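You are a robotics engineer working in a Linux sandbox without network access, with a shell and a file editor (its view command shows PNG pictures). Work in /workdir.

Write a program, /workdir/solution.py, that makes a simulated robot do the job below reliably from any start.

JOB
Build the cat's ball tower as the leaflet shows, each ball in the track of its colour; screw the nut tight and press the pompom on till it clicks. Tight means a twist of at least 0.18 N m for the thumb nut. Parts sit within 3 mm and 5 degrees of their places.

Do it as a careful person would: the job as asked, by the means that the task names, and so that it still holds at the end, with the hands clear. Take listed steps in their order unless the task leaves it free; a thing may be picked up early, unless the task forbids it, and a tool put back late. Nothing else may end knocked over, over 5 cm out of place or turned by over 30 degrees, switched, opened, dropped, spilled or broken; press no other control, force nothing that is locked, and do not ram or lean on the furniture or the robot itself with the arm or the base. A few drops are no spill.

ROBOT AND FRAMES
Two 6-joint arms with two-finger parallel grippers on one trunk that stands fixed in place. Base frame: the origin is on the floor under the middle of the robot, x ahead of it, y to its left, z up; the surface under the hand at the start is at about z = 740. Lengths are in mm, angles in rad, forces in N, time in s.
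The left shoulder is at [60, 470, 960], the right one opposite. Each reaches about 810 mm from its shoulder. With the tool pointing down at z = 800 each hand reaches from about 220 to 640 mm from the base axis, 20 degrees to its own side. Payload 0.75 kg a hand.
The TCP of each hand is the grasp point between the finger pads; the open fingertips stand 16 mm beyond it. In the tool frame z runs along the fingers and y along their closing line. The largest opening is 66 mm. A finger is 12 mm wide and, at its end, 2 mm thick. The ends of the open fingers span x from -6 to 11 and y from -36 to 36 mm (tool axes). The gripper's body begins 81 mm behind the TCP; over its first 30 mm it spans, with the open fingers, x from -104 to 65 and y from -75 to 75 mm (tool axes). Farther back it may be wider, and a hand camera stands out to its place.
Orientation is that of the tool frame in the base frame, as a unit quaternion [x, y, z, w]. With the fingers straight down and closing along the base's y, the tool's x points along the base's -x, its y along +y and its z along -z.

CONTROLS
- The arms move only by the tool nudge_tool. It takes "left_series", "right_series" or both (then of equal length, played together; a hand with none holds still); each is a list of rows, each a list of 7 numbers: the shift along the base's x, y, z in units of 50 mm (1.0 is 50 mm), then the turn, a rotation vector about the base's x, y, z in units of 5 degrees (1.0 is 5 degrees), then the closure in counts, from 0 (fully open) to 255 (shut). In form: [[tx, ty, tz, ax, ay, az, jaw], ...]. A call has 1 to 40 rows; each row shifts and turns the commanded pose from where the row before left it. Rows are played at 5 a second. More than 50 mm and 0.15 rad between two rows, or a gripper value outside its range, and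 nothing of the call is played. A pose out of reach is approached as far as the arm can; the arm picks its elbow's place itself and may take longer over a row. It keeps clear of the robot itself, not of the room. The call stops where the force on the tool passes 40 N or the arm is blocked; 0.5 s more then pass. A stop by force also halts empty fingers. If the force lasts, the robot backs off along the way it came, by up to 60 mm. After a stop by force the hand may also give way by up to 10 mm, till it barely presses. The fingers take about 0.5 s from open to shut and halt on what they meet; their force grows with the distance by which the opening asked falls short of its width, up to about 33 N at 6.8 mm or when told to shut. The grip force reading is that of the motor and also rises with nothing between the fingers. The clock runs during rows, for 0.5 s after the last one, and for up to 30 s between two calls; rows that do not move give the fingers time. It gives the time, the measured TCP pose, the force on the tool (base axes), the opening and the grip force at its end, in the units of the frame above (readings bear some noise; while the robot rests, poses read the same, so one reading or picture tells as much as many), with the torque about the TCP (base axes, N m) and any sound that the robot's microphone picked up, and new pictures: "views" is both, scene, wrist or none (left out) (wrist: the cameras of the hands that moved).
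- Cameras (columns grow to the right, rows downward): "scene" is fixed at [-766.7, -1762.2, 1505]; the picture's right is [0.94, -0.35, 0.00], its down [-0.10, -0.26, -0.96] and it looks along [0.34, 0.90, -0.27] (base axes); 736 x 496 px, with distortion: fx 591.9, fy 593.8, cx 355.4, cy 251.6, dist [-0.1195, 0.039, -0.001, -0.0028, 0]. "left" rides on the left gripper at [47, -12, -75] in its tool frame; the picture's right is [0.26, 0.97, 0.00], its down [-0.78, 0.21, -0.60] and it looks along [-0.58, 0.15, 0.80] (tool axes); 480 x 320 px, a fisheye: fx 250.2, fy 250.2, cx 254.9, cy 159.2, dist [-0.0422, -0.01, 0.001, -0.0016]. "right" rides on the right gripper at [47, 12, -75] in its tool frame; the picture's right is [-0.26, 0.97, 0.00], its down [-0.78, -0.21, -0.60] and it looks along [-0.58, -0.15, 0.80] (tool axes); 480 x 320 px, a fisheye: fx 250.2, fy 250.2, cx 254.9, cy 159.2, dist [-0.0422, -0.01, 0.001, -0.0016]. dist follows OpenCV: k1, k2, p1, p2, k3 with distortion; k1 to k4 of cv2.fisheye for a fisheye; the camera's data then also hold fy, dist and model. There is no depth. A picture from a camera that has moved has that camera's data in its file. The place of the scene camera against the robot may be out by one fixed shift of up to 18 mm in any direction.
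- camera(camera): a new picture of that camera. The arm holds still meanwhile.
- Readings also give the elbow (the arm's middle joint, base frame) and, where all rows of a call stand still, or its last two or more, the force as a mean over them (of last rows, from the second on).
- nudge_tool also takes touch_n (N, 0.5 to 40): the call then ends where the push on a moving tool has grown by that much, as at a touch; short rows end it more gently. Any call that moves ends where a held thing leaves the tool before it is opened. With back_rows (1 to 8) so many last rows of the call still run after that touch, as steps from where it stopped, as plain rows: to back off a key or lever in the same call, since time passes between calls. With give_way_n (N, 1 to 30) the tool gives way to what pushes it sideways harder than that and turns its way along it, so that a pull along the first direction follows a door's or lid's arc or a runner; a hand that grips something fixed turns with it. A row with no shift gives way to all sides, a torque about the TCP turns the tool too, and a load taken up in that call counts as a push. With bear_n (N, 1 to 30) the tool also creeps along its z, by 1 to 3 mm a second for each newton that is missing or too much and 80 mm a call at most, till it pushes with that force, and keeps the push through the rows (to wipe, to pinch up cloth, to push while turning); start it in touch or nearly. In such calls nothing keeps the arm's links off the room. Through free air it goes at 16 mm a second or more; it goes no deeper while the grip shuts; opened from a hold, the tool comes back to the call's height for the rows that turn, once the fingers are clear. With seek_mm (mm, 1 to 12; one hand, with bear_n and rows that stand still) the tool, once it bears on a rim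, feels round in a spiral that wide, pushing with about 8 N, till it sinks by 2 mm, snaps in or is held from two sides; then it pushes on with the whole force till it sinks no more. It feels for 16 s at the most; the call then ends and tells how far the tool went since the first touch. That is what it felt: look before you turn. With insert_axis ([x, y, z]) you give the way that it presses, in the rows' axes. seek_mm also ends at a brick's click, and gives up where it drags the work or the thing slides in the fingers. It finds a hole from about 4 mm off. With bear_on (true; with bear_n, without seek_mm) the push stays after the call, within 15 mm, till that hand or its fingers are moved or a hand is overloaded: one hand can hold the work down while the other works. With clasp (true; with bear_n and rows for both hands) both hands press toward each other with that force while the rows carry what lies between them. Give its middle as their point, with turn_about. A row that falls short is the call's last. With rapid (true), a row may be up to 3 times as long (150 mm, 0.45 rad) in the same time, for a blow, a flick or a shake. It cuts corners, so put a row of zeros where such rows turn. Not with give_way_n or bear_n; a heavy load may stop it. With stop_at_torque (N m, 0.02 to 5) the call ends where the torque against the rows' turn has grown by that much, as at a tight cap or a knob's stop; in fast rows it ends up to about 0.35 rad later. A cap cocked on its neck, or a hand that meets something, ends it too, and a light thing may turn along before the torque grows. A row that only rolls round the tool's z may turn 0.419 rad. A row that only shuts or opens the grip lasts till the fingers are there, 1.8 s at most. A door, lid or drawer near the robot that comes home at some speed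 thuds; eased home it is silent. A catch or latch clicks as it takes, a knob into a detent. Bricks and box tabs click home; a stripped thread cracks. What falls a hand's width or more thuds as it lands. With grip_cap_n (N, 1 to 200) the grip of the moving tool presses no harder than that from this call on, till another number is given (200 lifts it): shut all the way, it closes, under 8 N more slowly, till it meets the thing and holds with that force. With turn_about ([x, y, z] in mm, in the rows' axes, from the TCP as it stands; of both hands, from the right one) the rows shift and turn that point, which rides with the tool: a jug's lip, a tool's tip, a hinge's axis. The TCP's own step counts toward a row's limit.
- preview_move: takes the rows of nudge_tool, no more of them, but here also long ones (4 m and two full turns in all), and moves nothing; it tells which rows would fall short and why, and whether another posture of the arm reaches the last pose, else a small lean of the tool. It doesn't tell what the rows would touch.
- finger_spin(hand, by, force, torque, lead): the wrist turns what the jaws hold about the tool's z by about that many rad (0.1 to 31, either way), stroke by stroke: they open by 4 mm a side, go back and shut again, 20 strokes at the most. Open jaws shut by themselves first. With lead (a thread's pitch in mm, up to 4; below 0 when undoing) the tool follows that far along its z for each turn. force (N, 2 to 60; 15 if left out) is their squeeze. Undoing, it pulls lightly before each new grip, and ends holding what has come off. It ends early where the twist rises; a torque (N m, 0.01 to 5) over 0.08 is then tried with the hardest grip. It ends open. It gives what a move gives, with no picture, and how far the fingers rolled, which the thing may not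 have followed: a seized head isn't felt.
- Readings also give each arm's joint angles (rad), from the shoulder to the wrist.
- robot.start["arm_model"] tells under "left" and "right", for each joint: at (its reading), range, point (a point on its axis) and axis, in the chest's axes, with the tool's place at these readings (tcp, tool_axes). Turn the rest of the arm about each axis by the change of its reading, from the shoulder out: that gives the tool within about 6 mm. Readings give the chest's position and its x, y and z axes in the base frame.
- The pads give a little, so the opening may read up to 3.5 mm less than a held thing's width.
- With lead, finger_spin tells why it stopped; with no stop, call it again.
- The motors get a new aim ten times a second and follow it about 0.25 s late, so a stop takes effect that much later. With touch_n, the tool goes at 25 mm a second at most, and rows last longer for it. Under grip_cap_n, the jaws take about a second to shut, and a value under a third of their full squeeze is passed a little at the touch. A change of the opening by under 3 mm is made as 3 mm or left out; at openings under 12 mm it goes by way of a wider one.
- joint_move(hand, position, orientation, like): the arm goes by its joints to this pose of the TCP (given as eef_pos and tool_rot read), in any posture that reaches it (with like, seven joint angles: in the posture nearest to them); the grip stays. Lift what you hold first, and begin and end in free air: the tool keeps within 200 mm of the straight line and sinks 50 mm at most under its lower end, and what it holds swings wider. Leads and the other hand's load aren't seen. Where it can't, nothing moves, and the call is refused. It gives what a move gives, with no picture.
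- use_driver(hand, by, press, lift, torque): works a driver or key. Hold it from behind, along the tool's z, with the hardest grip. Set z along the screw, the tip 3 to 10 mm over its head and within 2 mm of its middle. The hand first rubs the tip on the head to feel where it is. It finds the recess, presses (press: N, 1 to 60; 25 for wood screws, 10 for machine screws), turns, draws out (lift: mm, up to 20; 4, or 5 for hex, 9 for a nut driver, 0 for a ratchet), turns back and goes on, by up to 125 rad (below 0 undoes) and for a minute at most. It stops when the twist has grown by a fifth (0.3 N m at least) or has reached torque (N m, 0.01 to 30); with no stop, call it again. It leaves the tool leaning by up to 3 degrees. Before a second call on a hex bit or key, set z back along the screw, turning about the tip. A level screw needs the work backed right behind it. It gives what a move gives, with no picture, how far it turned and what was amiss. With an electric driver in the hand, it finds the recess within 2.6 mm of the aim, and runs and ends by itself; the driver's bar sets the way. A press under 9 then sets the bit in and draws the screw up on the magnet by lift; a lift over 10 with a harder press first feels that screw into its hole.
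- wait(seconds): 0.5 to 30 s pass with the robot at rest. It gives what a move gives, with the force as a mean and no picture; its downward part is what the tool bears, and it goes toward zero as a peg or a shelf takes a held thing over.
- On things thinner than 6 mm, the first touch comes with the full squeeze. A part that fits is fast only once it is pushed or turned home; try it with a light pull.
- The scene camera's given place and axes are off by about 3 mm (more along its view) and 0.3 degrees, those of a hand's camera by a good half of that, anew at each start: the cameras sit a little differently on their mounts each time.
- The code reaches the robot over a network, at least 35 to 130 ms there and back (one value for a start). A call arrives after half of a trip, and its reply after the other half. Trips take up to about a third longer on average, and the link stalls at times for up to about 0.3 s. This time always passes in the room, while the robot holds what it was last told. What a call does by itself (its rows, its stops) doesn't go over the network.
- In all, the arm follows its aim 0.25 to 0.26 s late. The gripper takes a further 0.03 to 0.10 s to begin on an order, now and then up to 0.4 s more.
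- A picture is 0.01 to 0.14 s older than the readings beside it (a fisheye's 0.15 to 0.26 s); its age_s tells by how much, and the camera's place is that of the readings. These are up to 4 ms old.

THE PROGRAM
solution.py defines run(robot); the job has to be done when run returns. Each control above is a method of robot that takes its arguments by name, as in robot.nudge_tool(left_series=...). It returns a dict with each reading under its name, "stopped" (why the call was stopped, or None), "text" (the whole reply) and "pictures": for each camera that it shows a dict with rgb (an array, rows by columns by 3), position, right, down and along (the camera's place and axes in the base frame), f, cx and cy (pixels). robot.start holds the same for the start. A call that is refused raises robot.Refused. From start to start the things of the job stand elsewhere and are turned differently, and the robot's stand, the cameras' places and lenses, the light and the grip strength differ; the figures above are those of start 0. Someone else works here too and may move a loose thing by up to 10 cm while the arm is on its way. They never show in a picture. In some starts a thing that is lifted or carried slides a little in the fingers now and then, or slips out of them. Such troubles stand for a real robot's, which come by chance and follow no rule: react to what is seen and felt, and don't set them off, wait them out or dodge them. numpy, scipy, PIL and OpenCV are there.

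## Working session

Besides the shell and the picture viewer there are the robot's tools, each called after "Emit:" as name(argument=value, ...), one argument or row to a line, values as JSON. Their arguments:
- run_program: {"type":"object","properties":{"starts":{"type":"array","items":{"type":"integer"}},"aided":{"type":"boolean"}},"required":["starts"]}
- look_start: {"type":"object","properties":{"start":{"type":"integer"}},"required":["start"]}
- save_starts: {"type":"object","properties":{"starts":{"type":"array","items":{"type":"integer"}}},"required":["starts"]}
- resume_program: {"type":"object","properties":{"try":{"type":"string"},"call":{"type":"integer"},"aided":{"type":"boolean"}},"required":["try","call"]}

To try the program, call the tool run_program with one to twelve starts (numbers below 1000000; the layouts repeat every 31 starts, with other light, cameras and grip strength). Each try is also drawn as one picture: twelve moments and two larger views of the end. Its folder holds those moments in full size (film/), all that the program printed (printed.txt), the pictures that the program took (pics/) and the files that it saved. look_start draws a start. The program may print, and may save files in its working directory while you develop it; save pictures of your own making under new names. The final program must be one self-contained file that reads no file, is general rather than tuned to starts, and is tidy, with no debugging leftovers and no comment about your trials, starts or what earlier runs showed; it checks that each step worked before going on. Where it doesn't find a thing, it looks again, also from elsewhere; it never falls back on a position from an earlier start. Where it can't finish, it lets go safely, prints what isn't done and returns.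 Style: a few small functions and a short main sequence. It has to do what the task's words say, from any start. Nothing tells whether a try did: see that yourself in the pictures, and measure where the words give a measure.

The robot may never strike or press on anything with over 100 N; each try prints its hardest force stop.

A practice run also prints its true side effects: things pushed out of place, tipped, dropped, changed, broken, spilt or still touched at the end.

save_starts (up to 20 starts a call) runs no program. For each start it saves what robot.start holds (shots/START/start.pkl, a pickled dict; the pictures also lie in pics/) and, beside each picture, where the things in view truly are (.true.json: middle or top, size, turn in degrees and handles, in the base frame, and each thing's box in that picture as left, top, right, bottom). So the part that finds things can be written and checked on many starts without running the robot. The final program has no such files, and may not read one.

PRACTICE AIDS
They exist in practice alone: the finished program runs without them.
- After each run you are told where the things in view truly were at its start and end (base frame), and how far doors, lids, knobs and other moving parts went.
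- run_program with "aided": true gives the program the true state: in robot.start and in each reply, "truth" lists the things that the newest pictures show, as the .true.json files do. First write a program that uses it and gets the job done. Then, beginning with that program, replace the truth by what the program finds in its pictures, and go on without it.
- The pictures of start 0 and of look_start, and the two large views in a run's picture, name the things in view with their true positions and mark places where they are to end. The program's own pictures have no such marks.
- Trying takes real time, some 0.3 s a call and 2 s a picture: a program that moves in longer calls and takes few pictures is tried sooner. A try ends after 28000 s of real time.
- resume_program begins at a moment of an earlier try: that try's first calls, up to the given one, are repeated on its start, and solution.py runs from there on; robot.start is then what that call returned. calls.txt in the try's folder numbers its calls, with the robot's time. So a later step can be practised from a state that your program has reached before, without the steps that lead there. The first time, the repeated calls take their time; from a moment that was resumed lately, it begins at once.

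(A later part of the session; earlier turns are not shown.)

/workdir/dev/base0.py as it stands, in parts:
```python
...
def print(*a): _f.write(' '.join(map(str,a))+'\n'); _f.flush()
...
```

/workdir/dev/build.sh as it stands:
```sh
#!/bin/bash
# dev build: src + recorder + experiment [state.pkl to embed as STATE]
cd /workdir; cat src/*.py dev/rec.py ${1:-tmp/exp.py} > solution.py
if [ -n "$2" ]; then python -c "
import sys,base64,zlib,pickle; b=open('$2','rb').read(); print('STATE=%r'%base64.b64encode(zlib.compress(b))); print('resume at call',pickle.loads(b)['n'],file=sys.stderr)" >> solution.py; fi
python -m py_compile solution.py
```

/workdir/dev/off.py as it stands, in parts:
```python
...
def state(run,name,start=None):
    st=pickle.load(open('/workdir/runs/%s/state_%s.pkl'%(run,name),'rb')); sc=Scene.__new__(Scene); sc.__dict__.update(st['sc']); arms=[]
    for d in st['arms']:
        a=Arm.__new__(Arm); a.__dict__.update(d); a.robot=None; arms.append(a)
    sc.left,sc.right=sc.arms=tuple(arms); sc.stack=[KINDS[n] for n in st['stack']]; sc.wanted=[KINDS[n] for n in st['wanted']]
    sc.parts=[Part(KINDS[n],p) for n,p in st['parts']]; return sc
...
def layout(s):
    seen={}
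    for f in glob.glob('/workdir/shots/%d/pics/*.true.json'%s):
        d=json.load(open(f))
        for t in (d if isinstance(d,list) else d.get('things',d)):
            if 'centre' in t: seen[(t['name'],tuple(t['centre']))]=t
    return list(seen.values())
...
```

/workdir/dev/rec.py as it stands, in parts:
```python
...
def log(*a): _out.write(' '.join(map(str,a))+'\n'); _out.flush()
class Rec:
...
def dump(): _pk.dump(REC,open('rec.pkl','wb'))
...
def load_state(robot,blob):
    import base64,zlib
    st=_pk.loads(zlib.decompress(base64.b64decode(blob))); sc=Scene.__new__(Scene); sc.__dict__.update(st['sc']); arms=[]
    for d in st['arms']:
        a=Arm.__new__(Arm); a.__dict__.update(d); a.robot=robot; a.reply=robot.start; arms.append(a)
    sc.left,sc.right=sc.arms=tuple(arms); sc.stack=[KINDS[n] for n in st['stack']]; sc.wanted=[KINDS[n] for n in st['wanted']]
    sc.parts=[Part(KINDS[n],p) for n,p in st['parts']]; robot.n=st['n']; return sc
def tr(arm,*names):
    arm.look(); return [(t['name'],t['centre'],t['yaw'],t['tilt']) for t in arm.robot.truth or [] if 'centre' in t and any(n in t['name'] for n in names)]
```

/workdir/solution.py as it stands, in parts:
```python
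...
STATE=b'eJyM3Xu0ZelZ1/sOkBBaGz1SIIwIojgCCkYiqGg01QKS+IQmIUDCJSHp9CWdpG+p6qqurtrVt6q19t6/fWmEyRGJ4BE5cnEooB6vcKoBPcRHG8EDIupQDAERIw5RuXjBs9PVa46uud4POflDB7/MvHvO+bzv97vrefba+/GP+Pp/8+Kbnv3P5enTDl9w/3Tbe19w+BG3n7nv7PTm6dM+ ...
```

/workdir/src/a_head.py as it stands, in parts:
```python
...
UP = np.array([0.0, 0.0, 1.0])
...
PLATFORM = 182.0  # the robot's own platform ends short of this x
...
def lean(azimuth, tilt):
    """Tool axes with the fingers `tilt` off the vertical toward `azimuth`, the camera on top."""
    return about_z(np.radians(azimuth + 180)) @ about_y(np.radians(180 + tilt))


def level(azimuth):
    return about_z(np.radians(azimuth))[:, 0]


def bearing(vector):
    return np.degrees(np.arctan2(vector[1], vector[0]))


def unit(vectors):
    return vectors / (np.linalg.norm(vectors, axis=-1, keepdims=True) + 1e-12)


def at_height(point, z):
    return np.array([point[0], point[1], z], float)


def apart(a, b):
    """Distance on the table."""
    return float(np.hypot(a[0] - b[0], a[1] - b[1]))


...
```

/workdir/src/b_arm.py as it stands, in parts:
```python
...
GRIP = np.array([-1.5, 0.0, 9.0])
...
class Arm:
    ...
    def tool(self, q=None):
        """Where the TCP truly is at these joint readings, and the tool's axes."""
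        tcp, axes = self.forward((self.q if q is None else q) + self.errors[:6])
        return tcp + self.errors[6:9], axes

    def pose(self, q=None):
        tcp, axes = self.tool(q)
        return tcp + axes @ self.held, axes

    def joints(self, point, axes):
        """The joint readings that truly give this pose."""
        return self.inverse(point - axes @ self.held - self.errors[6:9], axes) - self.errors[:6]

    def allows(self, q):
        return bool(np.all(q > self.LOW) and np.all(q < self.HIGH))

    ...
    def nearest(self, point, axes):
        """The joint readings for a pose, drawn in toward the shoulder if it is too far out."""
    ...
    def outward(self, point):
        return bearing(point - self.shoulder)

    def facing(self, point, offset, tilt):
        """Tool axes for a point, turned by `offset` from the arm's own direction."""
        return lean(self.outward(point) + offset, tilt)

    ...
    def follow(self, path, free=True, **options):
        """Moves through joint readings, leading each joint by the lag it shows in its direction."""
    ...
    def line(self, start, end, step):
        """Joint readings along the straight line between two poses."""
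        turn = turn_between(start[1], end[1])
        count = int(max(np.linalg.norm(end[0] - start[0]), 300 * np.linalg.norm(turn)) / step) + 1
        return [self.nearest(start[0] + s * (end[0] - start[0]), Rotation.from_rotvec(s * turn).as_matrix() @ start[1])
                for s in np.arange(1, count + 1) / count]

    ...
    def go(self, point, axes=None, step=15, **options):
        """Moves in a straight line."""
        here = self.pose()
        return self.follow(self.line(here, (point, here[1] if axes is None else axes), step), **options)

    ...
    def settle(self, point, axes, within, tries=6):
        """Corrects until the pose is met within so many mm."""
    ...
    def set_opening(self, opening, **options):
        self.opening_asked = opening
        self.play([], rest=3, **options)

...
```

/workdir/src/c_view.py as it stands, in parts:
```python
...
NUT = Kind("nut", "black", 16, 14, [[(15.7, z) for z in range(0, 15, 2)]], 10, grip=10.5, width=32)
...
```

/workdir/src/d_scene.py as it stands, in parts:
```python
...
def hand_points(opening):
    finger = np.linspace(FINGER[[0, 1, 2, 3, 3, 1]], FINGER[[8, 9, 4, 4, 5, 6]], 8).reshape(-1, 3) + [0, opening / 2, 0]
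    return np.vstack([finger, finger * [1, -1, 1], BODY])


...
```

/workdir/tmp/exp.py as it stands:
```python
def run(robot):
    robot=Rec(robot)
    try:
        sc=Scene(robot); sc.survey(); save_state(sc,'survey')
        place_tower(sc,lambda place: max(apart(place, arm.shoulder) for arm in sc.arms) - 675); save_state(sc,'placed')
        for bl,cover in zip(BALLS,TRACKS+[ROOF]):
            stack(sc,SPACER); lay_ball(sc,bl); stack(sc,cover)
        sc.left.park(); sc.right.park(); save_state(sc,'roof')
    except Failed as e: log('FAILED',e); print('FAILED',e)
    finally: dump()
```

Emit:
resume_program(
  try="018_start8",
  call=456,
  aided=true,
)

```text
start 8: the program ran to its end; ended at 1292 s after 91 calls; force stops 0; side effects: wj tower nut is still touched; picture: runs/019_start8/film.png
truly, at the start (base frame, mm): tower base middle [488.0, -82.0, 850.0], turned -90.0 degrees; blue ball middle [352.0, -493.0, 756.0], turned -163.0 degrees; tower spacer middle [358.0, 237.0, 751.0], turned -173.0 degrees; green track middle [500.0, 212.0, 750.0], turned -90.0 degrees; green ball middle [519.0, -232.0, 756.0], turned -120.0 degrees; tower spacer middle [299.0, 232.0, 751.0], turned -69.0 degrees; yellow track middle [525.0, -357.0, 750.0], turned -90.0 degrees; yellow ball middle [548.0, -486.0, 756.0], turned 124.0 degrees; tower spacer middle [323.0, -49.0, 751.0], turned -72.0 degrees; orange track middle [372.0, -258.0, 750.0], turned -90.0 degrees; orange ball middle [365.0, -433.0, 760.0], turned -66.0 degrees; tower spacer middle [362.0, 318.0, 751.0], turned 82.0 degrees; tower roof middle [335.0, 86.0, 749.0], turned -90.0 degrees; thumb nut middle [765.0, -369.0, 747.0], turned 42.0 degrees; pompom teaser middle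 [455.0, -463.0, 752.0], turned 127.0 degrees; ball stand middle [357.0, -404.0, 744.0], turned -90.0 degrees
truly, at the end (base frame, mm): tower base middle [468.0, -76.0, 850.0], turned -104.0 degrees; blue ball middle [400.0, -129.0, 766.0], turned -61.0 degrees; green track middle [467.0, -76.0, 799.0], turned -138.0 degrees; green ball middle [410.0, -123.0, 808.0], turned -115.0 degrees; yellow track middle [467.0, -77.0, 841.0], turned -6.0 degrees; yellow ball middle [419.0, -114.0, 850.0], turned 168.0 degrees; orange track middle [467.0, -76.0, 883.0], turned -92.0 degrees; orange ball middle [428.0, -105.0, 892.0], turned -34.0 degrees; tower roof middle [468.0, -76.0, 924.0], turned -99.0 degrees; thumb nut middle [468.0, -76.0, 940.0], turned -56.0 degrees; pompom teaser middle [455.0, -463.0, 752.0], turned 127.0 degrees; ball tower leaflet middle [709.0, -61.0, 873.0], turned -90.0 degrees; ball stand middle [357.0, -404.0, 744.0], turned -91.0 degrees; kitchen scale middle [720.0, 500.0, 909.0], turned 90.0 degrees
```

```bash
cd /workdir; cat runs/019_start8/out.txt | cut -c1-200
```

```text
== state s0 call 456
turn [ 0.24  0.57 -0.43] -54.6 F [ 1.2 -1.1 -0.1] T [ 0.08 -0.05  0.07] -0.01 dq [-12.   7.   5.   3.  -0. -12.] 30.7
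[('tower base', [468.0, -68.0, 850.0], -98.0, 0), ('thumb nut', [468.0, -68.0, 946.0], -104.0, 0)]
== state s1 call 461
turn [0.54 0.29 0.25] -54.6 F [ 0.9 -0.9  0.2] T [ 0.08 -0.04  0.05] 0.01 dq [-13.   4.   8.   4.  -4. -13.] 30.7
[('tower base', [468.0, -68.0, 850.0], -98.0, 0), ('thumb nut', [468.0, -68.0, 945.0], 147.0, 0)]
== state s2 call 466
turn [ 0.19 -0.09 -0.36] -53.9 F [3.1 0.6 0.6] T [-0.07  0.22  0.1 ] -0.14 dq [-14.   1.  17.   2. -11. -20.] 30.0
[('tower base', [468.0, -68.0, 850.0], -98.0, 0), ('thumb nut', [468.0, -68.0, 945.0], 38.0, 0)]
== state s3 call 471
turn [-0.26  0.74 -0.37] -54.6 F [-1.1 -2.9  0.5] T [ 0.06 -0.11  0.07] -0.01 dq [-11.   6.   9.   3.   0. -12.] 30.8
[('tower base', [468.0, -68.0, 850.0], -98.0, 0), ('thumb nut', [468.0, -68.0, 945.0], -72.0, 0)]
== state s4 call 476
turn [ 1.15  0.11 -0.41] -54.3 F [ 1.9 -0.3 -1.3] T [ 0.05 -0.08  0.12] -0.06 dq [-15.   6.   9.   6.  -6. -19.] 30.4
[('tower base', [468.0, -68.0, 850.0], -98.0, 0), ('thumb nut', [468.0, -68.0, 944.0], 180.0, 0)]
== state s5 call 481
turn [ 0.37  0.46 -0.4 ] -53.9 F [ 0.5 -0.3 -0.7] T [-0.12  0.18  0.05] -0.13 dq [-12.   7.   9.   2.  -4. -21.] 30.1
[('tower base', [468.0, -68.0, 850.0], -98.0, 0), ('thumb nut', [468.0, -68.0, 944.0], 69.0, 0)]
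== state s6 call 486
turn [0.89 0.14 0.09] -54.5 F [-0.6 -1.9  0.2] T [ 0.09 -0.08  0.08] -0.01 dq [-13.   5.  11.  -0.  -3. -11.] 30.8
[('tower base', [468.0, -68.0, 850.0], -98.0, 0), ('thumb nut', [468.0, -68.0, 943.0], -40.0, 0)]
== state s7 call 492
turn [ 1.77  0.06 -0.02] -54.9 F [2.4 0.4 1.3] T [ 0.17 -0.1   0.04] 0.07 dq [-14.   2.   9.  -4. -10.  -4.] 30.4
[('tower base', [468.0, -68.0, 850.0], -98.0, 0), ('thumb nut', [468.0, -68.0, 943.0], -149.0, 0)]
== state s8 call 498
turn [0.78 0.29 0.46] -53.6 F [ 0.1 -0.8  1.4] T [-0.12 -0.07  0.04] -0.1 dq [-14.  -2.  16.  -2. -11. -20.] 30.2
[('tower base', [468.0, -68.0, 850.0], -98.0, 0), ('thumb nut', [468.0, -68.0, 943.0], 102.0, 0)]
== state s9 call 504
turn [ 1.05  0.17 -0.08] -54.3 F [ 0.3 -2.4 -0.9] T [0.09 0.08 0.12] -0.06 dq [-16.   7.   8.   7.  -4. -19.] 30.8
[('tower base', [468.0, -68.0, 850.0], -98.0, 0), ('thumb nut', [468.0, -68.0, 942.0], -8.0, 0)]
== state s10 call 509
turn [ 1.06 -0.05 -1.29] -54.3 F [ 1.3  0.  -0.5] T [-0.05 -0.04  0.09] -0.1 dq [-16.   7.  16.   6. -13. -17.] 30.1
[('tower base', [468.0, -68.0, 850.0], -98.0, 0), ('thumb nut', [468.0, -68.0, 942.0], -117.0, 0)]
== state s11 call 514
turn [ 0.9  -0.08  0.31] -54.4 F [-1.1 -3.1  0.6] T [-0.14 -0.07  0.09] -0.15 dq [-15.   6.  13.   2.  -4. -15.] 30.5
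[('tower base', [469.0, -69.0, 850.0], -98.0, 0), ('thumb nut', [469.0, -69.0, 942.0], 133.0, 0)]
== state s12 call 519
turn [ 1.61 -0.77 -0.11] -54.5 F [ 1.5 -0.2 -1.3] T [-0.14  0.1   0.08] -0.15 dq [-17.   5.  15.   2. -11. -15.] 30.8
[('tower base', [469.0, -69.0, 850.0], -98.0, 0), ('thumb nut', [469.0, -69.0, 941.0], 24.0, 0)]
== state s13 call 524
turn [ 1.4  -0.61 -0.72] -54.5 F [-0.3 -2.2 -0.4] T [0.04 0.14 0.08] -0.06 dq [-16.   6.  17.   1. -10. -12.] 30.0
[('tower base', [469.0, -69.0, 850.0], -98.0, 0), ('thumb nut', [469.0, -69.0, 941.0], -85.0, 0)]
== state s14 call 529
turn [ 2.56 -1.2   0.05] -54.3 F [-1.2 -2.9 -0.3] T [-0.11  0.01  0.07] -0.12 dq [-18.   6.  14.   4.  -4. -21.] 30.7
[('tower base', [469.0, -69.0, 850.0], -98.0, 0), ('thumb nut', [469.0, -69.0, 940.0], 163.0, 0)]
== state s15 call 534
turn [ 3.5  -1.33 -0.05] -54.8 F [-0.3 -1.9  0.6] T [-0.08  0.09  0.  ] -0.05 dq [-19.   6.  17.   2. -12. -16.] 30.8
[('tower base', [469.0, -70.0, 850.0], -99.0, 0), ('thumb nut', [469.0, -70.0, 940.0], 54.0, 0)]
== state s16 call 539
turn [ 4.02 -7.91  0.16] -54.7 F [-4.  -8.3  2. ] T [ 0.06 -0.01  0.23] -0.15 dq [-26.  -2.  27.  -0.  -6. -17.] 30.1
[('tower base', [469.0, -76.0, 850.0], -105.0, 0), ('thumb nut', [469.0, -76.0, 940.0], -55.0, 0)]
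== state s17 call 544
   #546 nudge_tool 1291.4 stopped in row 3 (right hand): the torque grew by the amount asked; the commanded pose is now the measured one ['stopped in row 3 (right hand): the torque grew by the amount 
turn [-0.66  0.65 -0.7 ] 53.3 F [-1.3 -0.2 -0.7] T [ 0.06 -0.2  -0.23] 0.07 dq [-7. 24.  1. -3.  9. -3.] 30.7
[('tower base', [468.0, -76.0, 850.0], -104.0, 0), ('tower roof', [468.0, -76.0, 924.0], -99.0, 0), ('thumb nut', [468.0, -76.0, 940.0], -56.0, 0)]
look [-0.66  0.65 -0.7 ] 53.3 F [-1.2  0.4 -1.7] T [ 0.06 -0.15 -0.22] 0.09 dq [-7. 24.  1. -3.  9. -3.] 30.7
```

```bash
cd /workdir; cat > tmp/e2.py <<'E'
def run(robot):
    robot=Rec(robot)
    try:
        sc=load_state(robot,STATE); arm=sc.right
        c=at_height(sc.base+[1,-2,0],933+NUT.grip); A=lambda o: arm.facing(c,o+180,-35)
        def arc(a,b): return [arm.nearest(c,A(o)) for o in np.linspace(a,b,int(abs(a-b)/2.5)+1)[1:]]
        def show(t): 
            s=[(x[1][:2],x[2],x[3]) for x in tr(arm,'nut','base','roof')]
            T=np.array(arm.reply['right_torque']); ax=arm.tool()[1]
            log(t,arm.pose()[0]-c,round(bearing(-ax[:,0])-arm.outward(c),1),'F',arm.force,'T',T,round(T@ax[:,2],2),'dq',(1000*(arm.q-arm.aim)).round(),arm.opening,s)
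        arm.settle(c,A(55),1.0); arm.set_opening(0); show('shut')
        for a in range(55,-55,-10):
            arm.follow(arc(a,a-10),free=False); show('turn')
    except Failed as e: log('FAILED',e); print('FAILED',e)
    finally: dump()
E
dev/build.sh tmp/e2.py runs/019_start8/state_s16.pkl
```

```text
resume at call 539
```

Emit:
resume_program(
  try="019_start8",
  call=539,
  aided=true,
)

```text
start 8: the program ran to its end; ended at 1306 s after 26 calls; force stops 0; side effects: wj tower roof is still touched; wj tower nut is still touched; picture: runs/020_start8/film.png
truly, at the start (base frame, mm): tower base middle [488.0, -82.0, 850.0], turned -90.0 degrees; blue ball middle [352.0, -493.0, 756.0], turned -163.0 degrees; tower spacer middle [358.0, 237.0, 751.0], turned -173.0 degrees; green track middle [500.0, 212.0, 750.0], turned -90.0 degrees; green ball middle [519.0, -232.0, 756.0], turned -120.0 degrees; tower spacer middle [299.0, 232.0, 751.0], turned -69.0 degrees; yellow track middle [525.0, -357.0, 750.0], turned -90.0 degrees; yellow ball middle [548.0, -486.0, 756.0], turned 124.0 degrees; tower spacer middle [323.0, -49.0, 751.0], turned -72.0 degrees; orange track middle [372.0, -258.0, 750.0], turned -90.0 degrees; orange ball middle [365.0, -433.0, 760.0], turned -66.0 degrees; tower spacer middle [362.0, 318.0, 751.0], turned 82.0 degrees; tower roof middle [335.0, 86.0, 749.0], turned -90.0 degrees; thumb nut middle [765.0, -369.0, 747.0], turned 42.0 degrees; pompom teaser middle [455.0, -463.0, 752.0], turned 127.0 degrees; ball stand middle [357.0, -404.0, 744.0], turned -90.0 degrees
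truly, at the end (base frame, mm): tower base middle [470.0, -72.0, 850.0], turned -100.0 degrees; blue ball middle [405.0, -129.0, 766.0], turned -57.0 degrees; green track middle [469.0, -72.0, 799.0], turned -134.0 degrees; green ball middle [415.0, -122.0, 808.0], turned -110.0 degrees; yellow track middle [470.0, -72.0, 841.0], turned -2.0 degrees; yellow ball middle [423.0, -112.0, 850.0], turned 173.0 degrees; orange track middle [469.0, -72.0, 883.0], turned -89.0 degrees; orange ball middle [430.0, -102.0, 892.0], turned -30.0 degrees; tower roof middle [470.0, -72.0, 924.0], turned -96.0 degrees; thumb nut middle [470.0, -72.0, 940.0], turned -53.0 degrees; pompom teaser middle [455.0, -463.0, 752.0], turned 127.0 degrees; ball tower leaflet middle [709.0, -61.0, 873.0], turned -90.0 degrees; ball stand middle [357.0, -404.0, 744.0], turned -91.0 degrees; kitchen scale middle [720.0, 500.0, 909.0], turned 90.0 degrees
```

```bash
cd /workdir; cat runs/020_start8/out.txt | cut -c1-250
```

```text
shut [ 1.56 -1.78  0.29] 54.4 F [7.6 3.9 0.5] T [-0.19  0.22  0.04] 0.11 dq [-9. 36.  3.  1.  1.  0.] 30.0 [([470.0, -72.0], -100.0, 0), ([469.0, -72.0], -93.0, 0), ([470.0, -72.0], 53.0, 0)]
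turn [ 1.66 -1.8   0.21] 44.6 F [3.  0.3 0. ] T [0.21 0.08 0.04] 0.01 dq [-15.  40.  -8.  -3.  15.  -1.] 30.0 [([470.0, -72.0], -100.0, 0), ([469.0, -71.0], -93.0, 0), ([470.0, -72.0], 44.0, 0)]
turn [ 1.39 -1.76  0.3 ] 34.4 F [ 3.2  2.1 -0.1] T [0.21 0.11 0.03] 0.06 dq [-14.  36.  -1.  -0.   7.  -1.] 30.0 [([470.0, -72.0], -100.0, 0), ([470.0, -71.0], -94.0, 0), ([470.0, -72.0], 34.0, 0)]
turn [ 1.46 -1.64  0.17] 24.9 F [ 4.7  3.1 -2.3] T [-0.07  0.17  0.03] 0.05 dq [-17.  38.  -2.  10.   8. -18.] 30.0 [([470.0, -72.0], -100.0, 0), ([470.0, -71.0], -95.0, 0), ([470.0, -72.0], 24.0, 0)]
turn [ 1.23 -1.95  0.3 ] 14.7 F [ 3.5  2.1 -1.2] T [-0.12  0.18  0.04] 0.02 dq [-15.  36.  -0.   3.   7.  -9.] 30.0 [([470.0, -72.0], -100.0, 0), ([470.0, -71.0], -95.0, 0), ([470.0, -72.0], 14.0, 0)]
turn [ 1.16 -1.7   0.11] 5.1 F [ 4.7  3.  -1.9] T [-0.05  0.13  0.08] -0.03 dq [-17.  37.  -1.  12.   7. -22.] 30.0 [([470.0, -72.0], -100.0, 0), ([470.0, -71.0], -95.0, 0), ([470.0, -72.0], 5.0, 0)]
turn [ 1.21 -1.74  0.03] -4.8 F [-1.5 -1.6  1.6] T [-0.07  0.11  0.06] -0.04 dq [-16.  10.   9.   7.  -1. -18.] 30.0 [([470.0, -72.0], -100.0, 0), ([470.0, -71.0], -95.0, 0), ([470.0, -72.0], -5.0, 0)]
turn [ 1.18 -1.71 -0.05] -14.7 F [ 0.2 -2.   0.8] T [-0.05  0.16  0.08] -0.04 dq [-17.   9.  10.   6.  -3. -19.] 30.0 [([470.0, -72.0], -100.0, 0), ([470.0, -71.0], -96.0, 0), ([470.0, -72.0], -15.0, 0)]
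turn [ 1.19 -2.09 -0.05] -24.1 F [ 0.5 -0.4  0. ] T [ 0.07 -0.1   0.16] -0.11 dq [-19.   5.  18.   6. -14. -29.] 30.0 [([470.0, -72.0], -100.0, 0), ([470.0, -72.0], -96.0, 0), ([470.0, -72.0], -24.0, 0)]
turn [ 1.07 -1.75  0.09] -33.9 F [ 0.3 -1.9 -0.2] T [ 0.11 -0.05  0.24] -0.14 dq [-19.   4.  17.   9. -13. -31.] 30.0 [([470.0, -72.0], -100.0, 0), ([470.0, -72.0], -96.0, 0), ([470.0, -72.0], -34.0, 0)]
turn [ 1.29 -1.49 -0.09] -44.2 F [-0.6 -3.9  0. ] T [ 0.4  -0.02  0.45] -0.14 dq [-15.   7.  14.  -2.  -6. -18.] 30.0 [([470.0, -72.0], -100.0, 0), ([470.0, -71.0], -96.0, 0), ([470.0, -72.0], -44.0, 0)]
turn [ 1.21 -1.53  0.14] -53.6 F [-1.6 -4.6  1.2] T [-0.02 -0.09  0.28] -0.23 dq [-16.   4.  18.  -0. -10. -27.] 30.0 [([470.0, -72.0], -100.0, 0), ([470.0, -72.0], -96.0, 0), ([470.0, -72.0], -53.0, 0)]
```

```bash
cd /workdir
cat > tmp/e2.py <<'E'
def run(robot):
    robot=Rec(robot)
    try:
        sc=load_state(robot,STATE); arm=sc.right
        c=at_height(sc.base+[1.5,-3,0],933+NUT.grip); A=lambda o: arm.facing(c,o+180,-35)
        def arc(a,b): return [arm.nearest(c,A(o)) for o in np.linspace(a,b,int(abs(a-b)/4)+2)[1:]]
        def show(t): 
            T0=np.array(arm.reply['right_torque'])
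            s=[(x[1][:2],x[2],x[3]) for x in tr(arm,'nut','base','roof')]
            T=np.array(arm.reply['right_torque']); ax=arm.tool()[1]
            log(t,(arm.pose()[0]-c).round(1),round(bearing(-ax[:,0])-arm.outward(c),1),'F',arm.force,'Tz',T0[2],T[2],'J6',round(T@ax[:,2],2),'dq',(1000*(arm.q-arm.aim)).round(),arm.opening,*[(int(p[0]),int(p[1]),int(y)) for p,y,_ in s])
        for k in range(3):
            arm.settle(c,A(55),1.0); arm.set_opening(0); show('shut')
            st=(22,10,10)[k]
            for a in range(55,-55,-st):
                arm.follow(arc(a,a-st),free=False); show('turn')
                if k==2 and a<20: break
            arm.set_opening(44); show('open')
            if k<2: arm.follow(arc(-55,55))
    except Failed as e: log('FAILED',e); print('FAILED',e)
    finally: dump()
E
dev/build.sh tmp/e2.py runs/019_start8/state_s16.pkl
```

```text
resume at call 539
```

Emit:
resume_program(
  try="019_start8",
  call=539,
  aided=true,
)

```text
start 8: the program ran to its end; ended at 1354 s after 58 calls; force stops 0; side effects: wj tower nut is still touched; picture: runs/021_start8/film.png
truly, at the start (base frame, mm): tower base middle [488.0, -82.0, 850.0], turned -90.0 degrees; blue ball middle [352.0, -493.0, 756.0], turned -163.0 degrees; tower spacer middle [358.0, 237.0, 751.0], turned -173.0 degrees; green track middle [500.0, 212.0, 750.0], turned -90.0 degrees; green ball middle [519.0, -232.0, 756.0], turned -120.0 degrees; tower spacer middle [299.0, 232.0, 751.0], turned -69.0 degrees; yellow track middle [525.0, -357.0, 750.0], turned -90.0 degrees; yellow ball middle [548.0, -486.0, 756.0], turned 124.0 degrees; tower spacer middle [323.0, -49.0, 751.0], turned -72.0 degrees; orange track middle [372.0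, -258.0, 750.0], turned -90.0 degrees; orange ball middle [365.0, -433.0, 760.0], turned -66.0 degrees; tower spacer middle [362.0, 318.0, 751.0], turned 82.0 degrees; tower roof middle [335.0, 86.0, 749.0], turned -90.0 degrees; thumb nut middle [765.0, -369.0, 747.0], turned 42.0 degrees; pompom teaser middle [455.0, -463.0, 752.0], turned 127.0 degrees; ball stand middle [357.0, -404.0, 744.0], turned -90.0 degrees
truly, at the end (base frame, mm): tower base middle [462.0, -63.0, 853.0], turned -114.0 degrees; green track middle [463.0, -64.0, 802.0], turned -147.0 degrees; yellow track middle [462.0, -63.0, 844.0], turned -16.0 degrees; orange track middle [461.0, -62.0, 886.0], turned -103.0 degrees; orange ball middle [412.0, -47.0, 893.0], turned 51.0 degrees; tower roof middle [460.0, -61.0, 926.0], turned -110.0 degrees; thumb nut middle [460.0, -61.0, 942.0], turned -135.0 degrees; pompom teaser middle [455.0, -463.0, 752.0], turned 127.0 degrees; ball tower leaflet middle [709.0, -61.0, 873.0], turned -90.0 degrees; ball stand middle [357.0, -404.0, 744.0], turned -91.0 degrees; kitchen scale middle [720.0, 500.0, 909.0], turned 90.0 degrees
```

```bash
cd /workdir; cat $(ls -d runs/*|tail -1)/out.txt | cut -c1-250
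```

```text
shut [ 0.6  0.3 -0.1] 54.4 F [ 4.8  5.6 -0.1] Tz -0.02 0.0 J6 0.12 dq [-4. 42. -6. -1.  8.  7.] 30.0 (469, -70, -99) (469, -69, -92) (469, -70, 53)
turn [-0.2 -0.1  0.1] 32.8 F [ 7.4  6.5 -1. ] Tz 0.02 0.02 J6 0.02 dq [-12.  42.  -7.   5.   8.  -8.] 30.0 (469, -70, -99) (469, -69, -92) (469, -70, 32)
turn [-1.  -0.4 -0. ] 11.5 F [ 6.7  5.9 -0.8] Tz 0.1 0.05 J6 -0.04 dq [-14.  38.   4.  26.  -4. -39.] 30.0 (469, -70, -99) (469, -70, -93) (469, -70, 11)
turn [-0.8 -0.5 -0.6] -10.4 F [ 1.3 -0.4  0.1] Tz 0.16 0.12 J6 -0.03 dq [-14.   5.  20.  10. -13. -24.] 30.0 (470, -71, -99) (469, -71, -95) (470, -71, -11)
turn [-1.3  0.1 -0.6] -31.8 F [-0.3 -1.4 -0.2] Tz 0.2 0.21 J6 -0.1 dq [-13.   3.  23.   3. -17. -23.] 30.0 (470, -71, -99) (469, -71, -95) (470, -71, -32)
turn [-1.7  0.6 -0.8] -52.5 F [ 0.5 -1.2  0.2] Tz 0.56 0.33 J6 -0.32 dq [-10.   3.  22.   1. -10. -37.] 30.0 (470, -71, -99) (469, -71, -95) (470, -71, -50)
open [-1.5  1.4  0.5] -54.6 F [-1.9 -3.   0.6] Tz 0.05 0.05 J6 -0.06 dq [-10.   6.  10.   5.  -1. -12.] 44.0 (470, -71, -99) (469, -71, -95) (470, -71, -50)
shut [ 1.3 -0.3 -0.6] 54.7 F [-2.  -1.1 -0.3] Tz -0.18 -0.17 J6 0.02 dq [-6. 14.  4. -1.  4.  1.] 30.8 (470, -71, -100) (470, -71, -95) (470, -71, -51)
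turn [ 1.  -2.6 -0.6] 45.7 F [ 5.9  2.9 -2.1] Tz 0.19 0.06 J6 -0.09 dq [-14.  38.  -0.  -2.   3. -19.] 30.2 (470, -72, -100) (470, -72, -96) (470, -72, -51)
turn [ 0.6 -2.9 -0.8] 36.9 F [ 5.6  3.1 -1.8] Tz 0.27 0.16 J6 -0.2 dq [-15.  40.  -3.  -0.   8. -38.] 30.0 (470, -73, -101) (469, -73, -96) (470, -73, -54)
turn [ 0.4 -2.9 -1. ] 26.8 F [ 6.   3.8 -3.2] Tz 0.31 0.32 J6 -0.17 dq [-16.  40.  -2.   4.   8. -40.] 30.0 (470, -73, -101) (470, -72, -97) (470, -73, -64)
turn [ 0.1 -2.9 -0.8] 16.5 F [ 7.6  5.2 -3.6] Tz 0.09 0.07 J6 -0.21 dq [-15.  36.   7.   7.  -5. -37.] 30.0 (470, -73, -101) (469, -73, -97) (470, -73, -74)
turn [ 0.2 -3.1 -0.8] 6.5 F [ 5.3  3.5 -2.9] Tz 0.2 0.1 J6 -0.21 dq [-15.  37.   4.   4.  -1. -35.] 30.0 (470, -73, -101) (470, -73, -97) (470, -73, -83)
turn [ 0.1 -2.9 -1. ] -3.3 F [-2.8 -5.3 -0.6] Tz 0.43 0.22 J6 -0.21 dq [-16.   8.  15.   7.   6. -39.] 30.0 (470, -73, -101) (470, -73, -97) (470, -73, -93)
turn [-0.5 -1.5 -1. ] -13.3 F [-1.5 -4.3  0.2] Tz 0.49 0.27 J6 -0.23 dq [-14.   8.  16.   7.   1. -36.] 30.0 (470, -72, -102) (469, -72, -98) (470, -72, -102)
turn [-0.8 -1.1 -1. ] -23.0 F [-2.2 -3.7 -0.2] Tz 0.48 0.35 J6 -0.28 dq [-13.   8.  17.   6.  -1. -39.] 30.0 (469, -72, -102) (469, -72, -98) (469, -72, -112)
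turn [-4.2  1.6 -1.1] -32.7 F [-3.7 -2.9 -1. ] Tz 0.52 0.27 J6 -0.26 dq [ -5.   4.  26.   0.  -9. -31.] 30.1 (466, -69, -107) (466, -69, -103) (466, -69, -120)
turn [-6.9  5.6 -1.2] -41.7 F [-3.1 -3.2 -1.4] Tz 0.47 0.37 J6 -0.29 dq [  1.   4.  25.   7. -14. -43.] 30.2 (464, -65, -112) (464, -65, -109) (464, -65, -128)
turn [-8.1  7.9 -1. ] -51.7 F [-2.4 -3.2 -0.8] Tz 0.6 0.66 J6 -0.34 dq [  6.   8.  17.   7.  -6. -41.] 30.2 (463, -64, -115) (463, -63, -111) (463, -64, -136)
open [-4.3  5.  -0.3] -54.9 F [-1.1 -1.8 -0.6] Tz 0.02 0.0 J6 0.03 dq [-0.  8. 17.  1. -8.  2.] 44.2 (463, -64, -115) (463, -63, -111) (463, -64, -136)
shut [-2.7 -0.8  0.5] 55.3 F [-7.1 -4.9  2.2] Tz 0.05 0.08 J6 -0.02 dq [-2.  7. 13. -4. 11. -5.] 27.9 (464, -63, -115) (464, -63, -111) (464, -63, -136)
   #586 nudge_tool 1341.9 stopped in row 5 (right hand): the held thing left the tool; the commanded pose is now the measured one ['stopped in row 5 (right hand): the held thing left the tool; the commanded pose is now the measured one']
turn [  7.6 -10.6   2. ] 44.5 F [ 1.1  1.2 -0.5] Tz 0.03 0.03 J6 -0.0 dq [-8. 26.  1.  0.  8. -4.] 0.0 (466, -64, -113) (466, -64, -110) (466, -64, -134)
turn [  7.2 -10.1  -2.2] 33.7 F [ 3.5 -0.1  0.3] Tz -0.01 0.01 J6 0.02 dq [-34.  44.  -5.   4.  14. -11.] 0.0 (466, -64, -113) (466, -64, -110) (466, -64, -134)
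turn [  6.7 -10.6  -1.9] 23.5 F [ 3.2  1.2 -2.5] Tz 0.03 0.0 J6 0.02 dq [-36.  41.   1.  16.  11. -20.] 0.0 (466, -64, -113) (466, -64, -110) (466, -64, -134)
turn [  6.6 -11.1  -1.7] 13.6 F [ 2.8 -1.4 -1.4] Tz 0.0 0.04 J6 0.0 dq [-38.  39.   4.  24.   9. -29.] 0.0 (466, -64, -113) (466, -64, -110) (466, -64, -134)
turn [ 7.8 -9.7  0.9] 3.3 F [ 5.6  1.6 -0.6] Tz -0.03 -0.05 J6 0.04 dq [-37.  36.   4.  26.  -5. -25.] 0.0 (466, -64, -113) (466, -64, -110) (466, -64, -134)
open [ 17.8 -21.7   4.1] 2.3 F [ 4.8 -4.3  0.6] Tz -0.04 0.0 J6 -0.02 dq [-64.  29.   5.  20.  -0. -27.] 43.4 (462, -63, -114) (460, -61, -110) (460, -61, -135)
```

```bash
cd /workdir; cat > tmp/e2.py <<'E'
def run(robot):
    robot=Rec(robot)
    try:
        sc=load_state(robot,STATE); arm=sc.right
        c=at_height(sc.base+[1.5,-3,0],933+NUT.grip); A=lambda o: arm.facing(c,o+180,-12)
        def arc(a,b): return [arm.nearest(c,A(o)) for o in np.linspace(a,b,int(abs(a-b)/4)+2)[1:]]
        def centre():
            p,ax=arm.pose(); y=unit(ax[:,1]*[1,1,0]); c[:]+=y*(y@(p-c))
        def show(t): 
            T0=np.array(arm.reply['right_torque']); d0=1000*(arm.q-arm.aim)[5]
            s=[(x[1][:2],x[2],x[3]) for x in tr(arm,'nut','base')]
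            T=np.array(arm.reply['right_torque']); ax=arm.tool()[1]
            log(t,(arm.pose()[0]-c).round(1),round(bearing(-ax[:,0])-arm.outward(c),1),'F',arm.force,'Tz',T0[2],T[2],'J6',round(T0@ax[:,2],2),round(T@ax[:,2],2),'dq6',round(d0),round(1000*(arm.q-arm.aim)[5]),arm.opening,*[(int(p[0]),int(p[1]),int(y)) for p,y,_ in s])
        arm.go(c+[0,0,5],A(48)); 
        for k in range(2):
            arm.settle(c,A(48),1.0); arm.set_opening(0); show('shut'); centre()
            st=12
            for a in range(48,-48,-st):
                if not arm.follow(arc(a,a-st),free=False,rest=0): return
                show('turn'); centre()
            arm.set_opening(44); show('open')
            if k<1: arm.follow(arc(-48,48))
    except Failed as e: log('FAILED',e); print('FAILED',e)
    finally: dump()
E
dev/build.sh tmp/e2.py runs/019_start8/state_s16.pkl
```

```text
resume at call 539
```

Emit:
resume_program(
  try="019_start8",
  call=539,
  aided=true,
)

```text
start 8: the program ran to its end; ended at 1327 s after 42 calls; force stops 0; side effects: wj tower nut is still touched; picture: runs/022_start8/film.png
truly, at the start (base frame, mm): tower base middle [488.0, -82.0, 850.0], turned -90.0 degrees; blue ball middle [352.0, -493.0, 756.0], turned -163.0 degrees; tower spacer middle [358.0, 237.0, 751.0], turned -173.0 degrees; green track middle [500.0, 212.0, 750.0], turned -90.0 degrees; green ball middle [519.0, -232.0, 756.0], turned -120.0 degrees; tower spacer middle [299.0, 232.0, 751.0], turned -69.0 degrees; yellow track middle [525.0, -357.0, 750.0], turned -90.0 degrees; yellow ball middle [548.0, -486.0, 756.0], turned 124.0 degrees; tower spacer middle [323.0, -49.0, 751.0], turned -72.0 degrees; orange track middle [372.0, -258.0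, 750.0], turned -90.0 degrees; orange ball middle [365.0, -433.0, 760.0], turned -66.0 degrees; tower spacer middle [362.0, 318.0, 751.0], turned 82.0 degrees; tower roof middle [335.0, 86.0, 749.0], turned -90.0 degrees; thumb nut middle [765.0, -369.0, 747.0], turned 42.0 degrees; pompom teaser middle [455.0, -463.0, 752.0], turned 127.0 degrees; ball stand middle [357.0, -404.0, 744.0], turned -90.0 degrees
truly, at the end (base frame, mm): tower base middle [467.0, -58.0, 852.0], turned -109.0 degrees; blue ball middle [402.0, -110.0, 768.0], turned -71.0 degrees; green track middle [466.0, -58.0, 800.0], turned -143.0 degrees; green ball middle [421.0, -114.0, 810.0], turned -126.0 degrees; yellow track middle [467.0, -58.0, 842.0], turned -11.0 degrees; yellow ball middle [427.0, -104.0, 852.0], turned -158.0 degrees; orange track middle [467.0, -57.0, 884.0], turned -97.0 degrees; orange ball middle [435.0, -95.0, 894.0], turned -24.0 degrees; tower roof middle [468.0, -56.0, 925.0], turned -104.0 degrees; thumb nut middle [468.0, -57.0, 941.0], turned -55.0 degrees; pompom teaser middle [455.0, -463.0, 752.0], turned 127.0 degrees; ball tower leaflet middle [709.0, -61.0, 873.0], turned -90.0 degrees; ball stand middle [357.0, -404.0, 744.0], turned -91.0 degrees; kitchen scale middle [720.0, 500.0, 909.0], turned 90.0 degrees
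```

```bash
cd /workdir; cat $(ls -d runs/*|tail -1)/out.txt | cut -c1-250
```

```text
shut [ 0.8 -0.1  1.2] 48.1 F [ 0.5 -0.9  5.4] Tz 0.03 0.04 J6 0.04 0.04 dq6 -3 -2 30.0 (469, -70, -99) (469, -70, 53)
turn [-0.6 -0.2  1.1] 36.5 F [1.5 1.2 1.8] Tz 0.05 0.07 J6 -0.0 -0.01 dq6 -14 -13 30.0 (469, -70, -99) (469, -70, 42)
turn [-0.2 -0.1  0.9] 24.4 F [3.2 2.3 2. ] Tz 0.16 0.09 J6 -0.07 -0.0 dq6 -16 -13 30.0 (469, -70, -98) (469, -70, 29)
turn [-0.7 -0.2  1. ] 12.8 F [ 2.6  1.5 -2.6] Tz 0.16 0.12 J6 -0.08 -0.06 dq6 -19 -17 30.0 (469, -70, -98) (469, -70, 17)
turn [-0.7 -0.4  0.9] 1.5 F [ 1.   1.4 -4. ] Tz 0.19 0.2 J6 -0.2 -0.22 dq6 -38 -31 30.0 (469, -70, -98) (469, -70, 6)
turn [-0.7 -0.3  0.8] -10.5 F [-2.3 -3.9  0.3] Tz 0.29 0.27 J6 -0.22 -0.18 dq6 -35 -29 30.0 (469, -70, -99) (469, -70, -6)
turn [-0.7 -0.   0.5] -21.9 F [-1.9 -1.7  4.4] Tz 0.36 0.31 J6 -0.31 -0.26 dq6 -47 -40 30.0 (469, -70, -99) (469, -70, -17)
turn [-0.8  0.2  0.7] -33.5 F [-3.  -3.5 -0.1] Tz 0.49 0.46 J6 -0.42 -0.39 dq6 -57 -46 30.0 (469, -70, -99) (469, -70, -28)
turn [-1.9  0.2  0.5] -45.5 F [-5.9 -7.1  0.6] Tz 0.36 0.35 J6 -0.28 -0.29 dq6 -47 -44 30.0 (469, -70, -99) (469, -70, -36)
open [-0.7  1.3  0.4] -47.5 F [ 0.1 -0.6  0.5] Tz 0.01 0.04 J6 -0.01 -0.06 dq6 -9 -9 44.0 (469, -70, -99) (469, -70, -36)
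shut [ 1.6 -1.1 -0.2] 47.7 F [ 3.5  2.6 -0.8] Tz 0.02 -0.03 J6 0.0 0.07 dq6 1 2 30.2 (470, -71, -99) (470, -71, -36)
turn [ 0.6 -1.6 -0.2] 39.4 F [2.9 1.8 0.8] Tz 0.6 0.54 J6 -0.51 -0.44 dq6 -68 -66 30.2 (470, -71, -100) (470, -71, -44)
turn [-2.6  0.6 -0.3] 25.8 F [ 1.1  0.1 -0.1] Tz 0.26 0.27 J6 -0.25 -0.23 dq6 -31 -29 30.4 (468, -67, -103) (468, -67, -49)
turn [-3.   0.3 -0.3] 14.9 F [ 0.5  1.2 -0.1] Tz 0.45 0.39 J6 -0.41 -0.36 dq6 -56 -51 29.5 (467, -65, -105) (467, -65, -51)
turn [-4.  -0.4 -0.2] 1.0 F [-2.2  0.2  0.9] Tz 0.13 0.11 J6 -0.1 -0.08 dq6 -19 -19 27.9 (467, -63, -106) (467, -63, -53)
turn [-5.8  1.1 -0.7] -11.1 F [-6.5 -6.4  1.9] Tz 0.04 0.07 J6 -0.03 -0.06 dq6 -18 -16 26.2 (466, -59, -109) (466, -59, -55)
turn [-5.6  0.3  0.4] -23.6 F [-7.4 -6.9  1.7] Tz -0.03 -0.07 J6 0.04 0.08 dq6 -5 -3 21.8 (467, -58, -109) (468, -57, -55)
   #581 nudge_tool 1327.2 stopped in row 4 (right hand): the held thing left the tool; the commanded pose is now the measured one ['stopped in row 4 (right hand): the held thing left the tool; the commanded pose is now the measured one']
```

```bash
cd /workdir
python - <<'E'
import sys; sys.path.insert(0,'dev')
from off import *
sc=state('013_start8','roof'); a=sc.right; a.errors*=0; a.held=GRIP
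for s in range(31):
    t=[t for t in layout(s) if 'teaser' in t['name']]
    if not t: print(s,'none'); continue
    t=t[0]; d=level(t['yaw']); cap=at_height(np.array(t['centre'])-27.5*d,752); mid=at_height(t['centre'],752)
    def ok(p,az,ti,flip):
        ax=lean(az,ti) if flip else lean(az+180,-ti)
        return all(a.allows(a.joints(p+z*UP,ax)) for z in (0,60)) and (p+(hand_points(40)-GRIP)@ax.T)[:,0].min()>PLATFORM
    rel=(t['yaw']+180-a.outward(cap)+180)%360-180
    good=[ti for ti in range(-44,45,11) if ok(cap,t['yaw']+180,ti,1) or ok(cap,t['yaw']+180,ti,0)]
    skew=min([abs(k) for k in range(-90,91,5) for ti in (-44,44) for f in (0,1) if ok(mid,t['yaw']+180+k,ti,f)]+[99])
    print(s,cap[:2].round(),'R',round(apart(cap,a.shoulder)),round(apart(mid,a.shoulder)),'rel',round(rel),'tilts',good,'skew at mid',skew)
E
python - <<'E'
import cv2,glob,json,numpy as np
ims=[]
for f in sorted(glob.glob('/workdir/runs/013_start[18]/pics/*right.png'))[:400]:
    a=cv2.imread(f); h=cv2.cvtColor(a,cv2.COLOR_BGR2HSV); m=(abs(h[...,0].astype(int)-137)<8)&(h[...,1]>90)&(h[...,2]>70)
    if m.sum()>150:
        y,x=np.median(np.nonzero(m),axis=1).astype(int); ims.append((m.sum(),cv2.resize(cv2.getRectSubPix(a,(130,130),(float(x),float(y))),(390,390),interpolation=cv2.INTER_CUBIC)))
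ims.sort(key=lambda t:-t[0]); cv2.imwrite('/workdir/tmp/m.png',np.hstack([i for _,i in ims[:4]]))
E
```

```text
0 [ 591. -436.] R 532 556 rel 153 tilts [-44, -33, -22, -11, 0, 11] skew at mid 0
1 [ 650. -337.] R 605 627 rel -144 tilts [-44, -33, -22, -11] skew at mid 0
2 [ 282. -476.] R 222 218 rel -77 tilts [-44, -33, -22, -11, 0, 11, 22, 33, 44] skew at mid 0
3 [ 529. -528.] R 473 445 rel 1 tilts [-33, -22, -11, 0, 11, 22] skew at mid 10
4 [ 569. -458.] R 509 521 rel -114 tilts [-44, -33, -22, -11, 0, 11, 22, 33] skew at mid 0
5 [ 675. -396.] R 620 643 rel -150 tilts [-44, -33, -22, -11] skew at mid 0
6 [ 672. -336.] R 626 639 rel 117 tilts [-44, -33] skew at mid 5
7 [ 584. -423.] R 526 515 rel 66 tilts [-33, -22, -11, 0, 11, 22, 33, 44] skew at mid 0
8 [ 472. -485.] R 412 395 rel -51 tilts [-44, -33, -22, -11, 0, 11, 22, 33, 44] skew at mid 0
9 [ 757. -417.] R 699 692 rel -73 tilts [] skew at mid 45
10 [ 550. -518.] R 493 465 rel -3 tilts [-22, -11, 0, 11, 22] skew at mid 10
11 [ 601. -536.] R 545 532 rel 61 tilts [-22, -11, 0, 11, 22, 33, 44] skew at mid 0
12 [ 532. -535.] R 477 454 rel -35 tilts [-33, -22, -11, 0, 11, 22, 33, 44] skew at mid 0
13 [ 624. -222.] R 616 592 rel -28 tilts [11, 22, 33, 44] skew at mid 0
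14 [ 594. -202.] R 597 593 rel -80 tilts [11, 22] skew at mid 5
15 [ 672. -345.] R 625 641 rel 124 tilts [-44, -33, -22] skew at mid 0
16 [ 742. -373.] R 689 699 rel -111 tilts [] skew at mid 40
17 [ 499. -160.] R 537 528 rel 70 tilts [-33, -22, -11, 0, 11, 22, 33, 44] skew at mid 0
18 [ 613. -453.] R 554 526 rel -4 tilts [-11, 0, 11, 22] skew at mid 15
19 [ 691. -325.] R 648 656 rel 107 tilts [] skew at mid 20
20 [ 678. -379.] R 624 648 rel 150 tilts [-44, -33, -22, -11] skew at mid 0
21 [ 747. -314.] R 704 683 rel -39 tilts [] skew at mid 5
22 [ 752. -309.] R 711 713 rel 93 tilts [] skew at mid 70
23 [ 518. -183.] R 540 513 rel 2 tilts [-11, 0, 11, 22] skew at mid 15
24 [ 731. -375.] R 678 656 rel 38 tilts [44] skew at mid 0
25 [ 652. -433.] R 593 616 rel 147 tilts [-44, -33, -22, -11, 0] skew at mid 0
26 [ 505. -174.] R 534 550 rel 122 tilts [-44, -33, -22, -11, 0, 11, 22] skew at mid 0
27 [ 596. -203.] R 599 618 rel -132 tilts [-44, -33, -22, -11] skew at mid 0
28 [ 621. -456.] R 562 534 rel 4 tilts [0, 11, 22] skew at mid 15
29 [ 669. -421.] R 611 638 rel 172 tilts [-33, -22, -11] skew at mid 10
30 [ 749. -331.] R 703 676 rel 9 tilts [44] skew at mid 5
```

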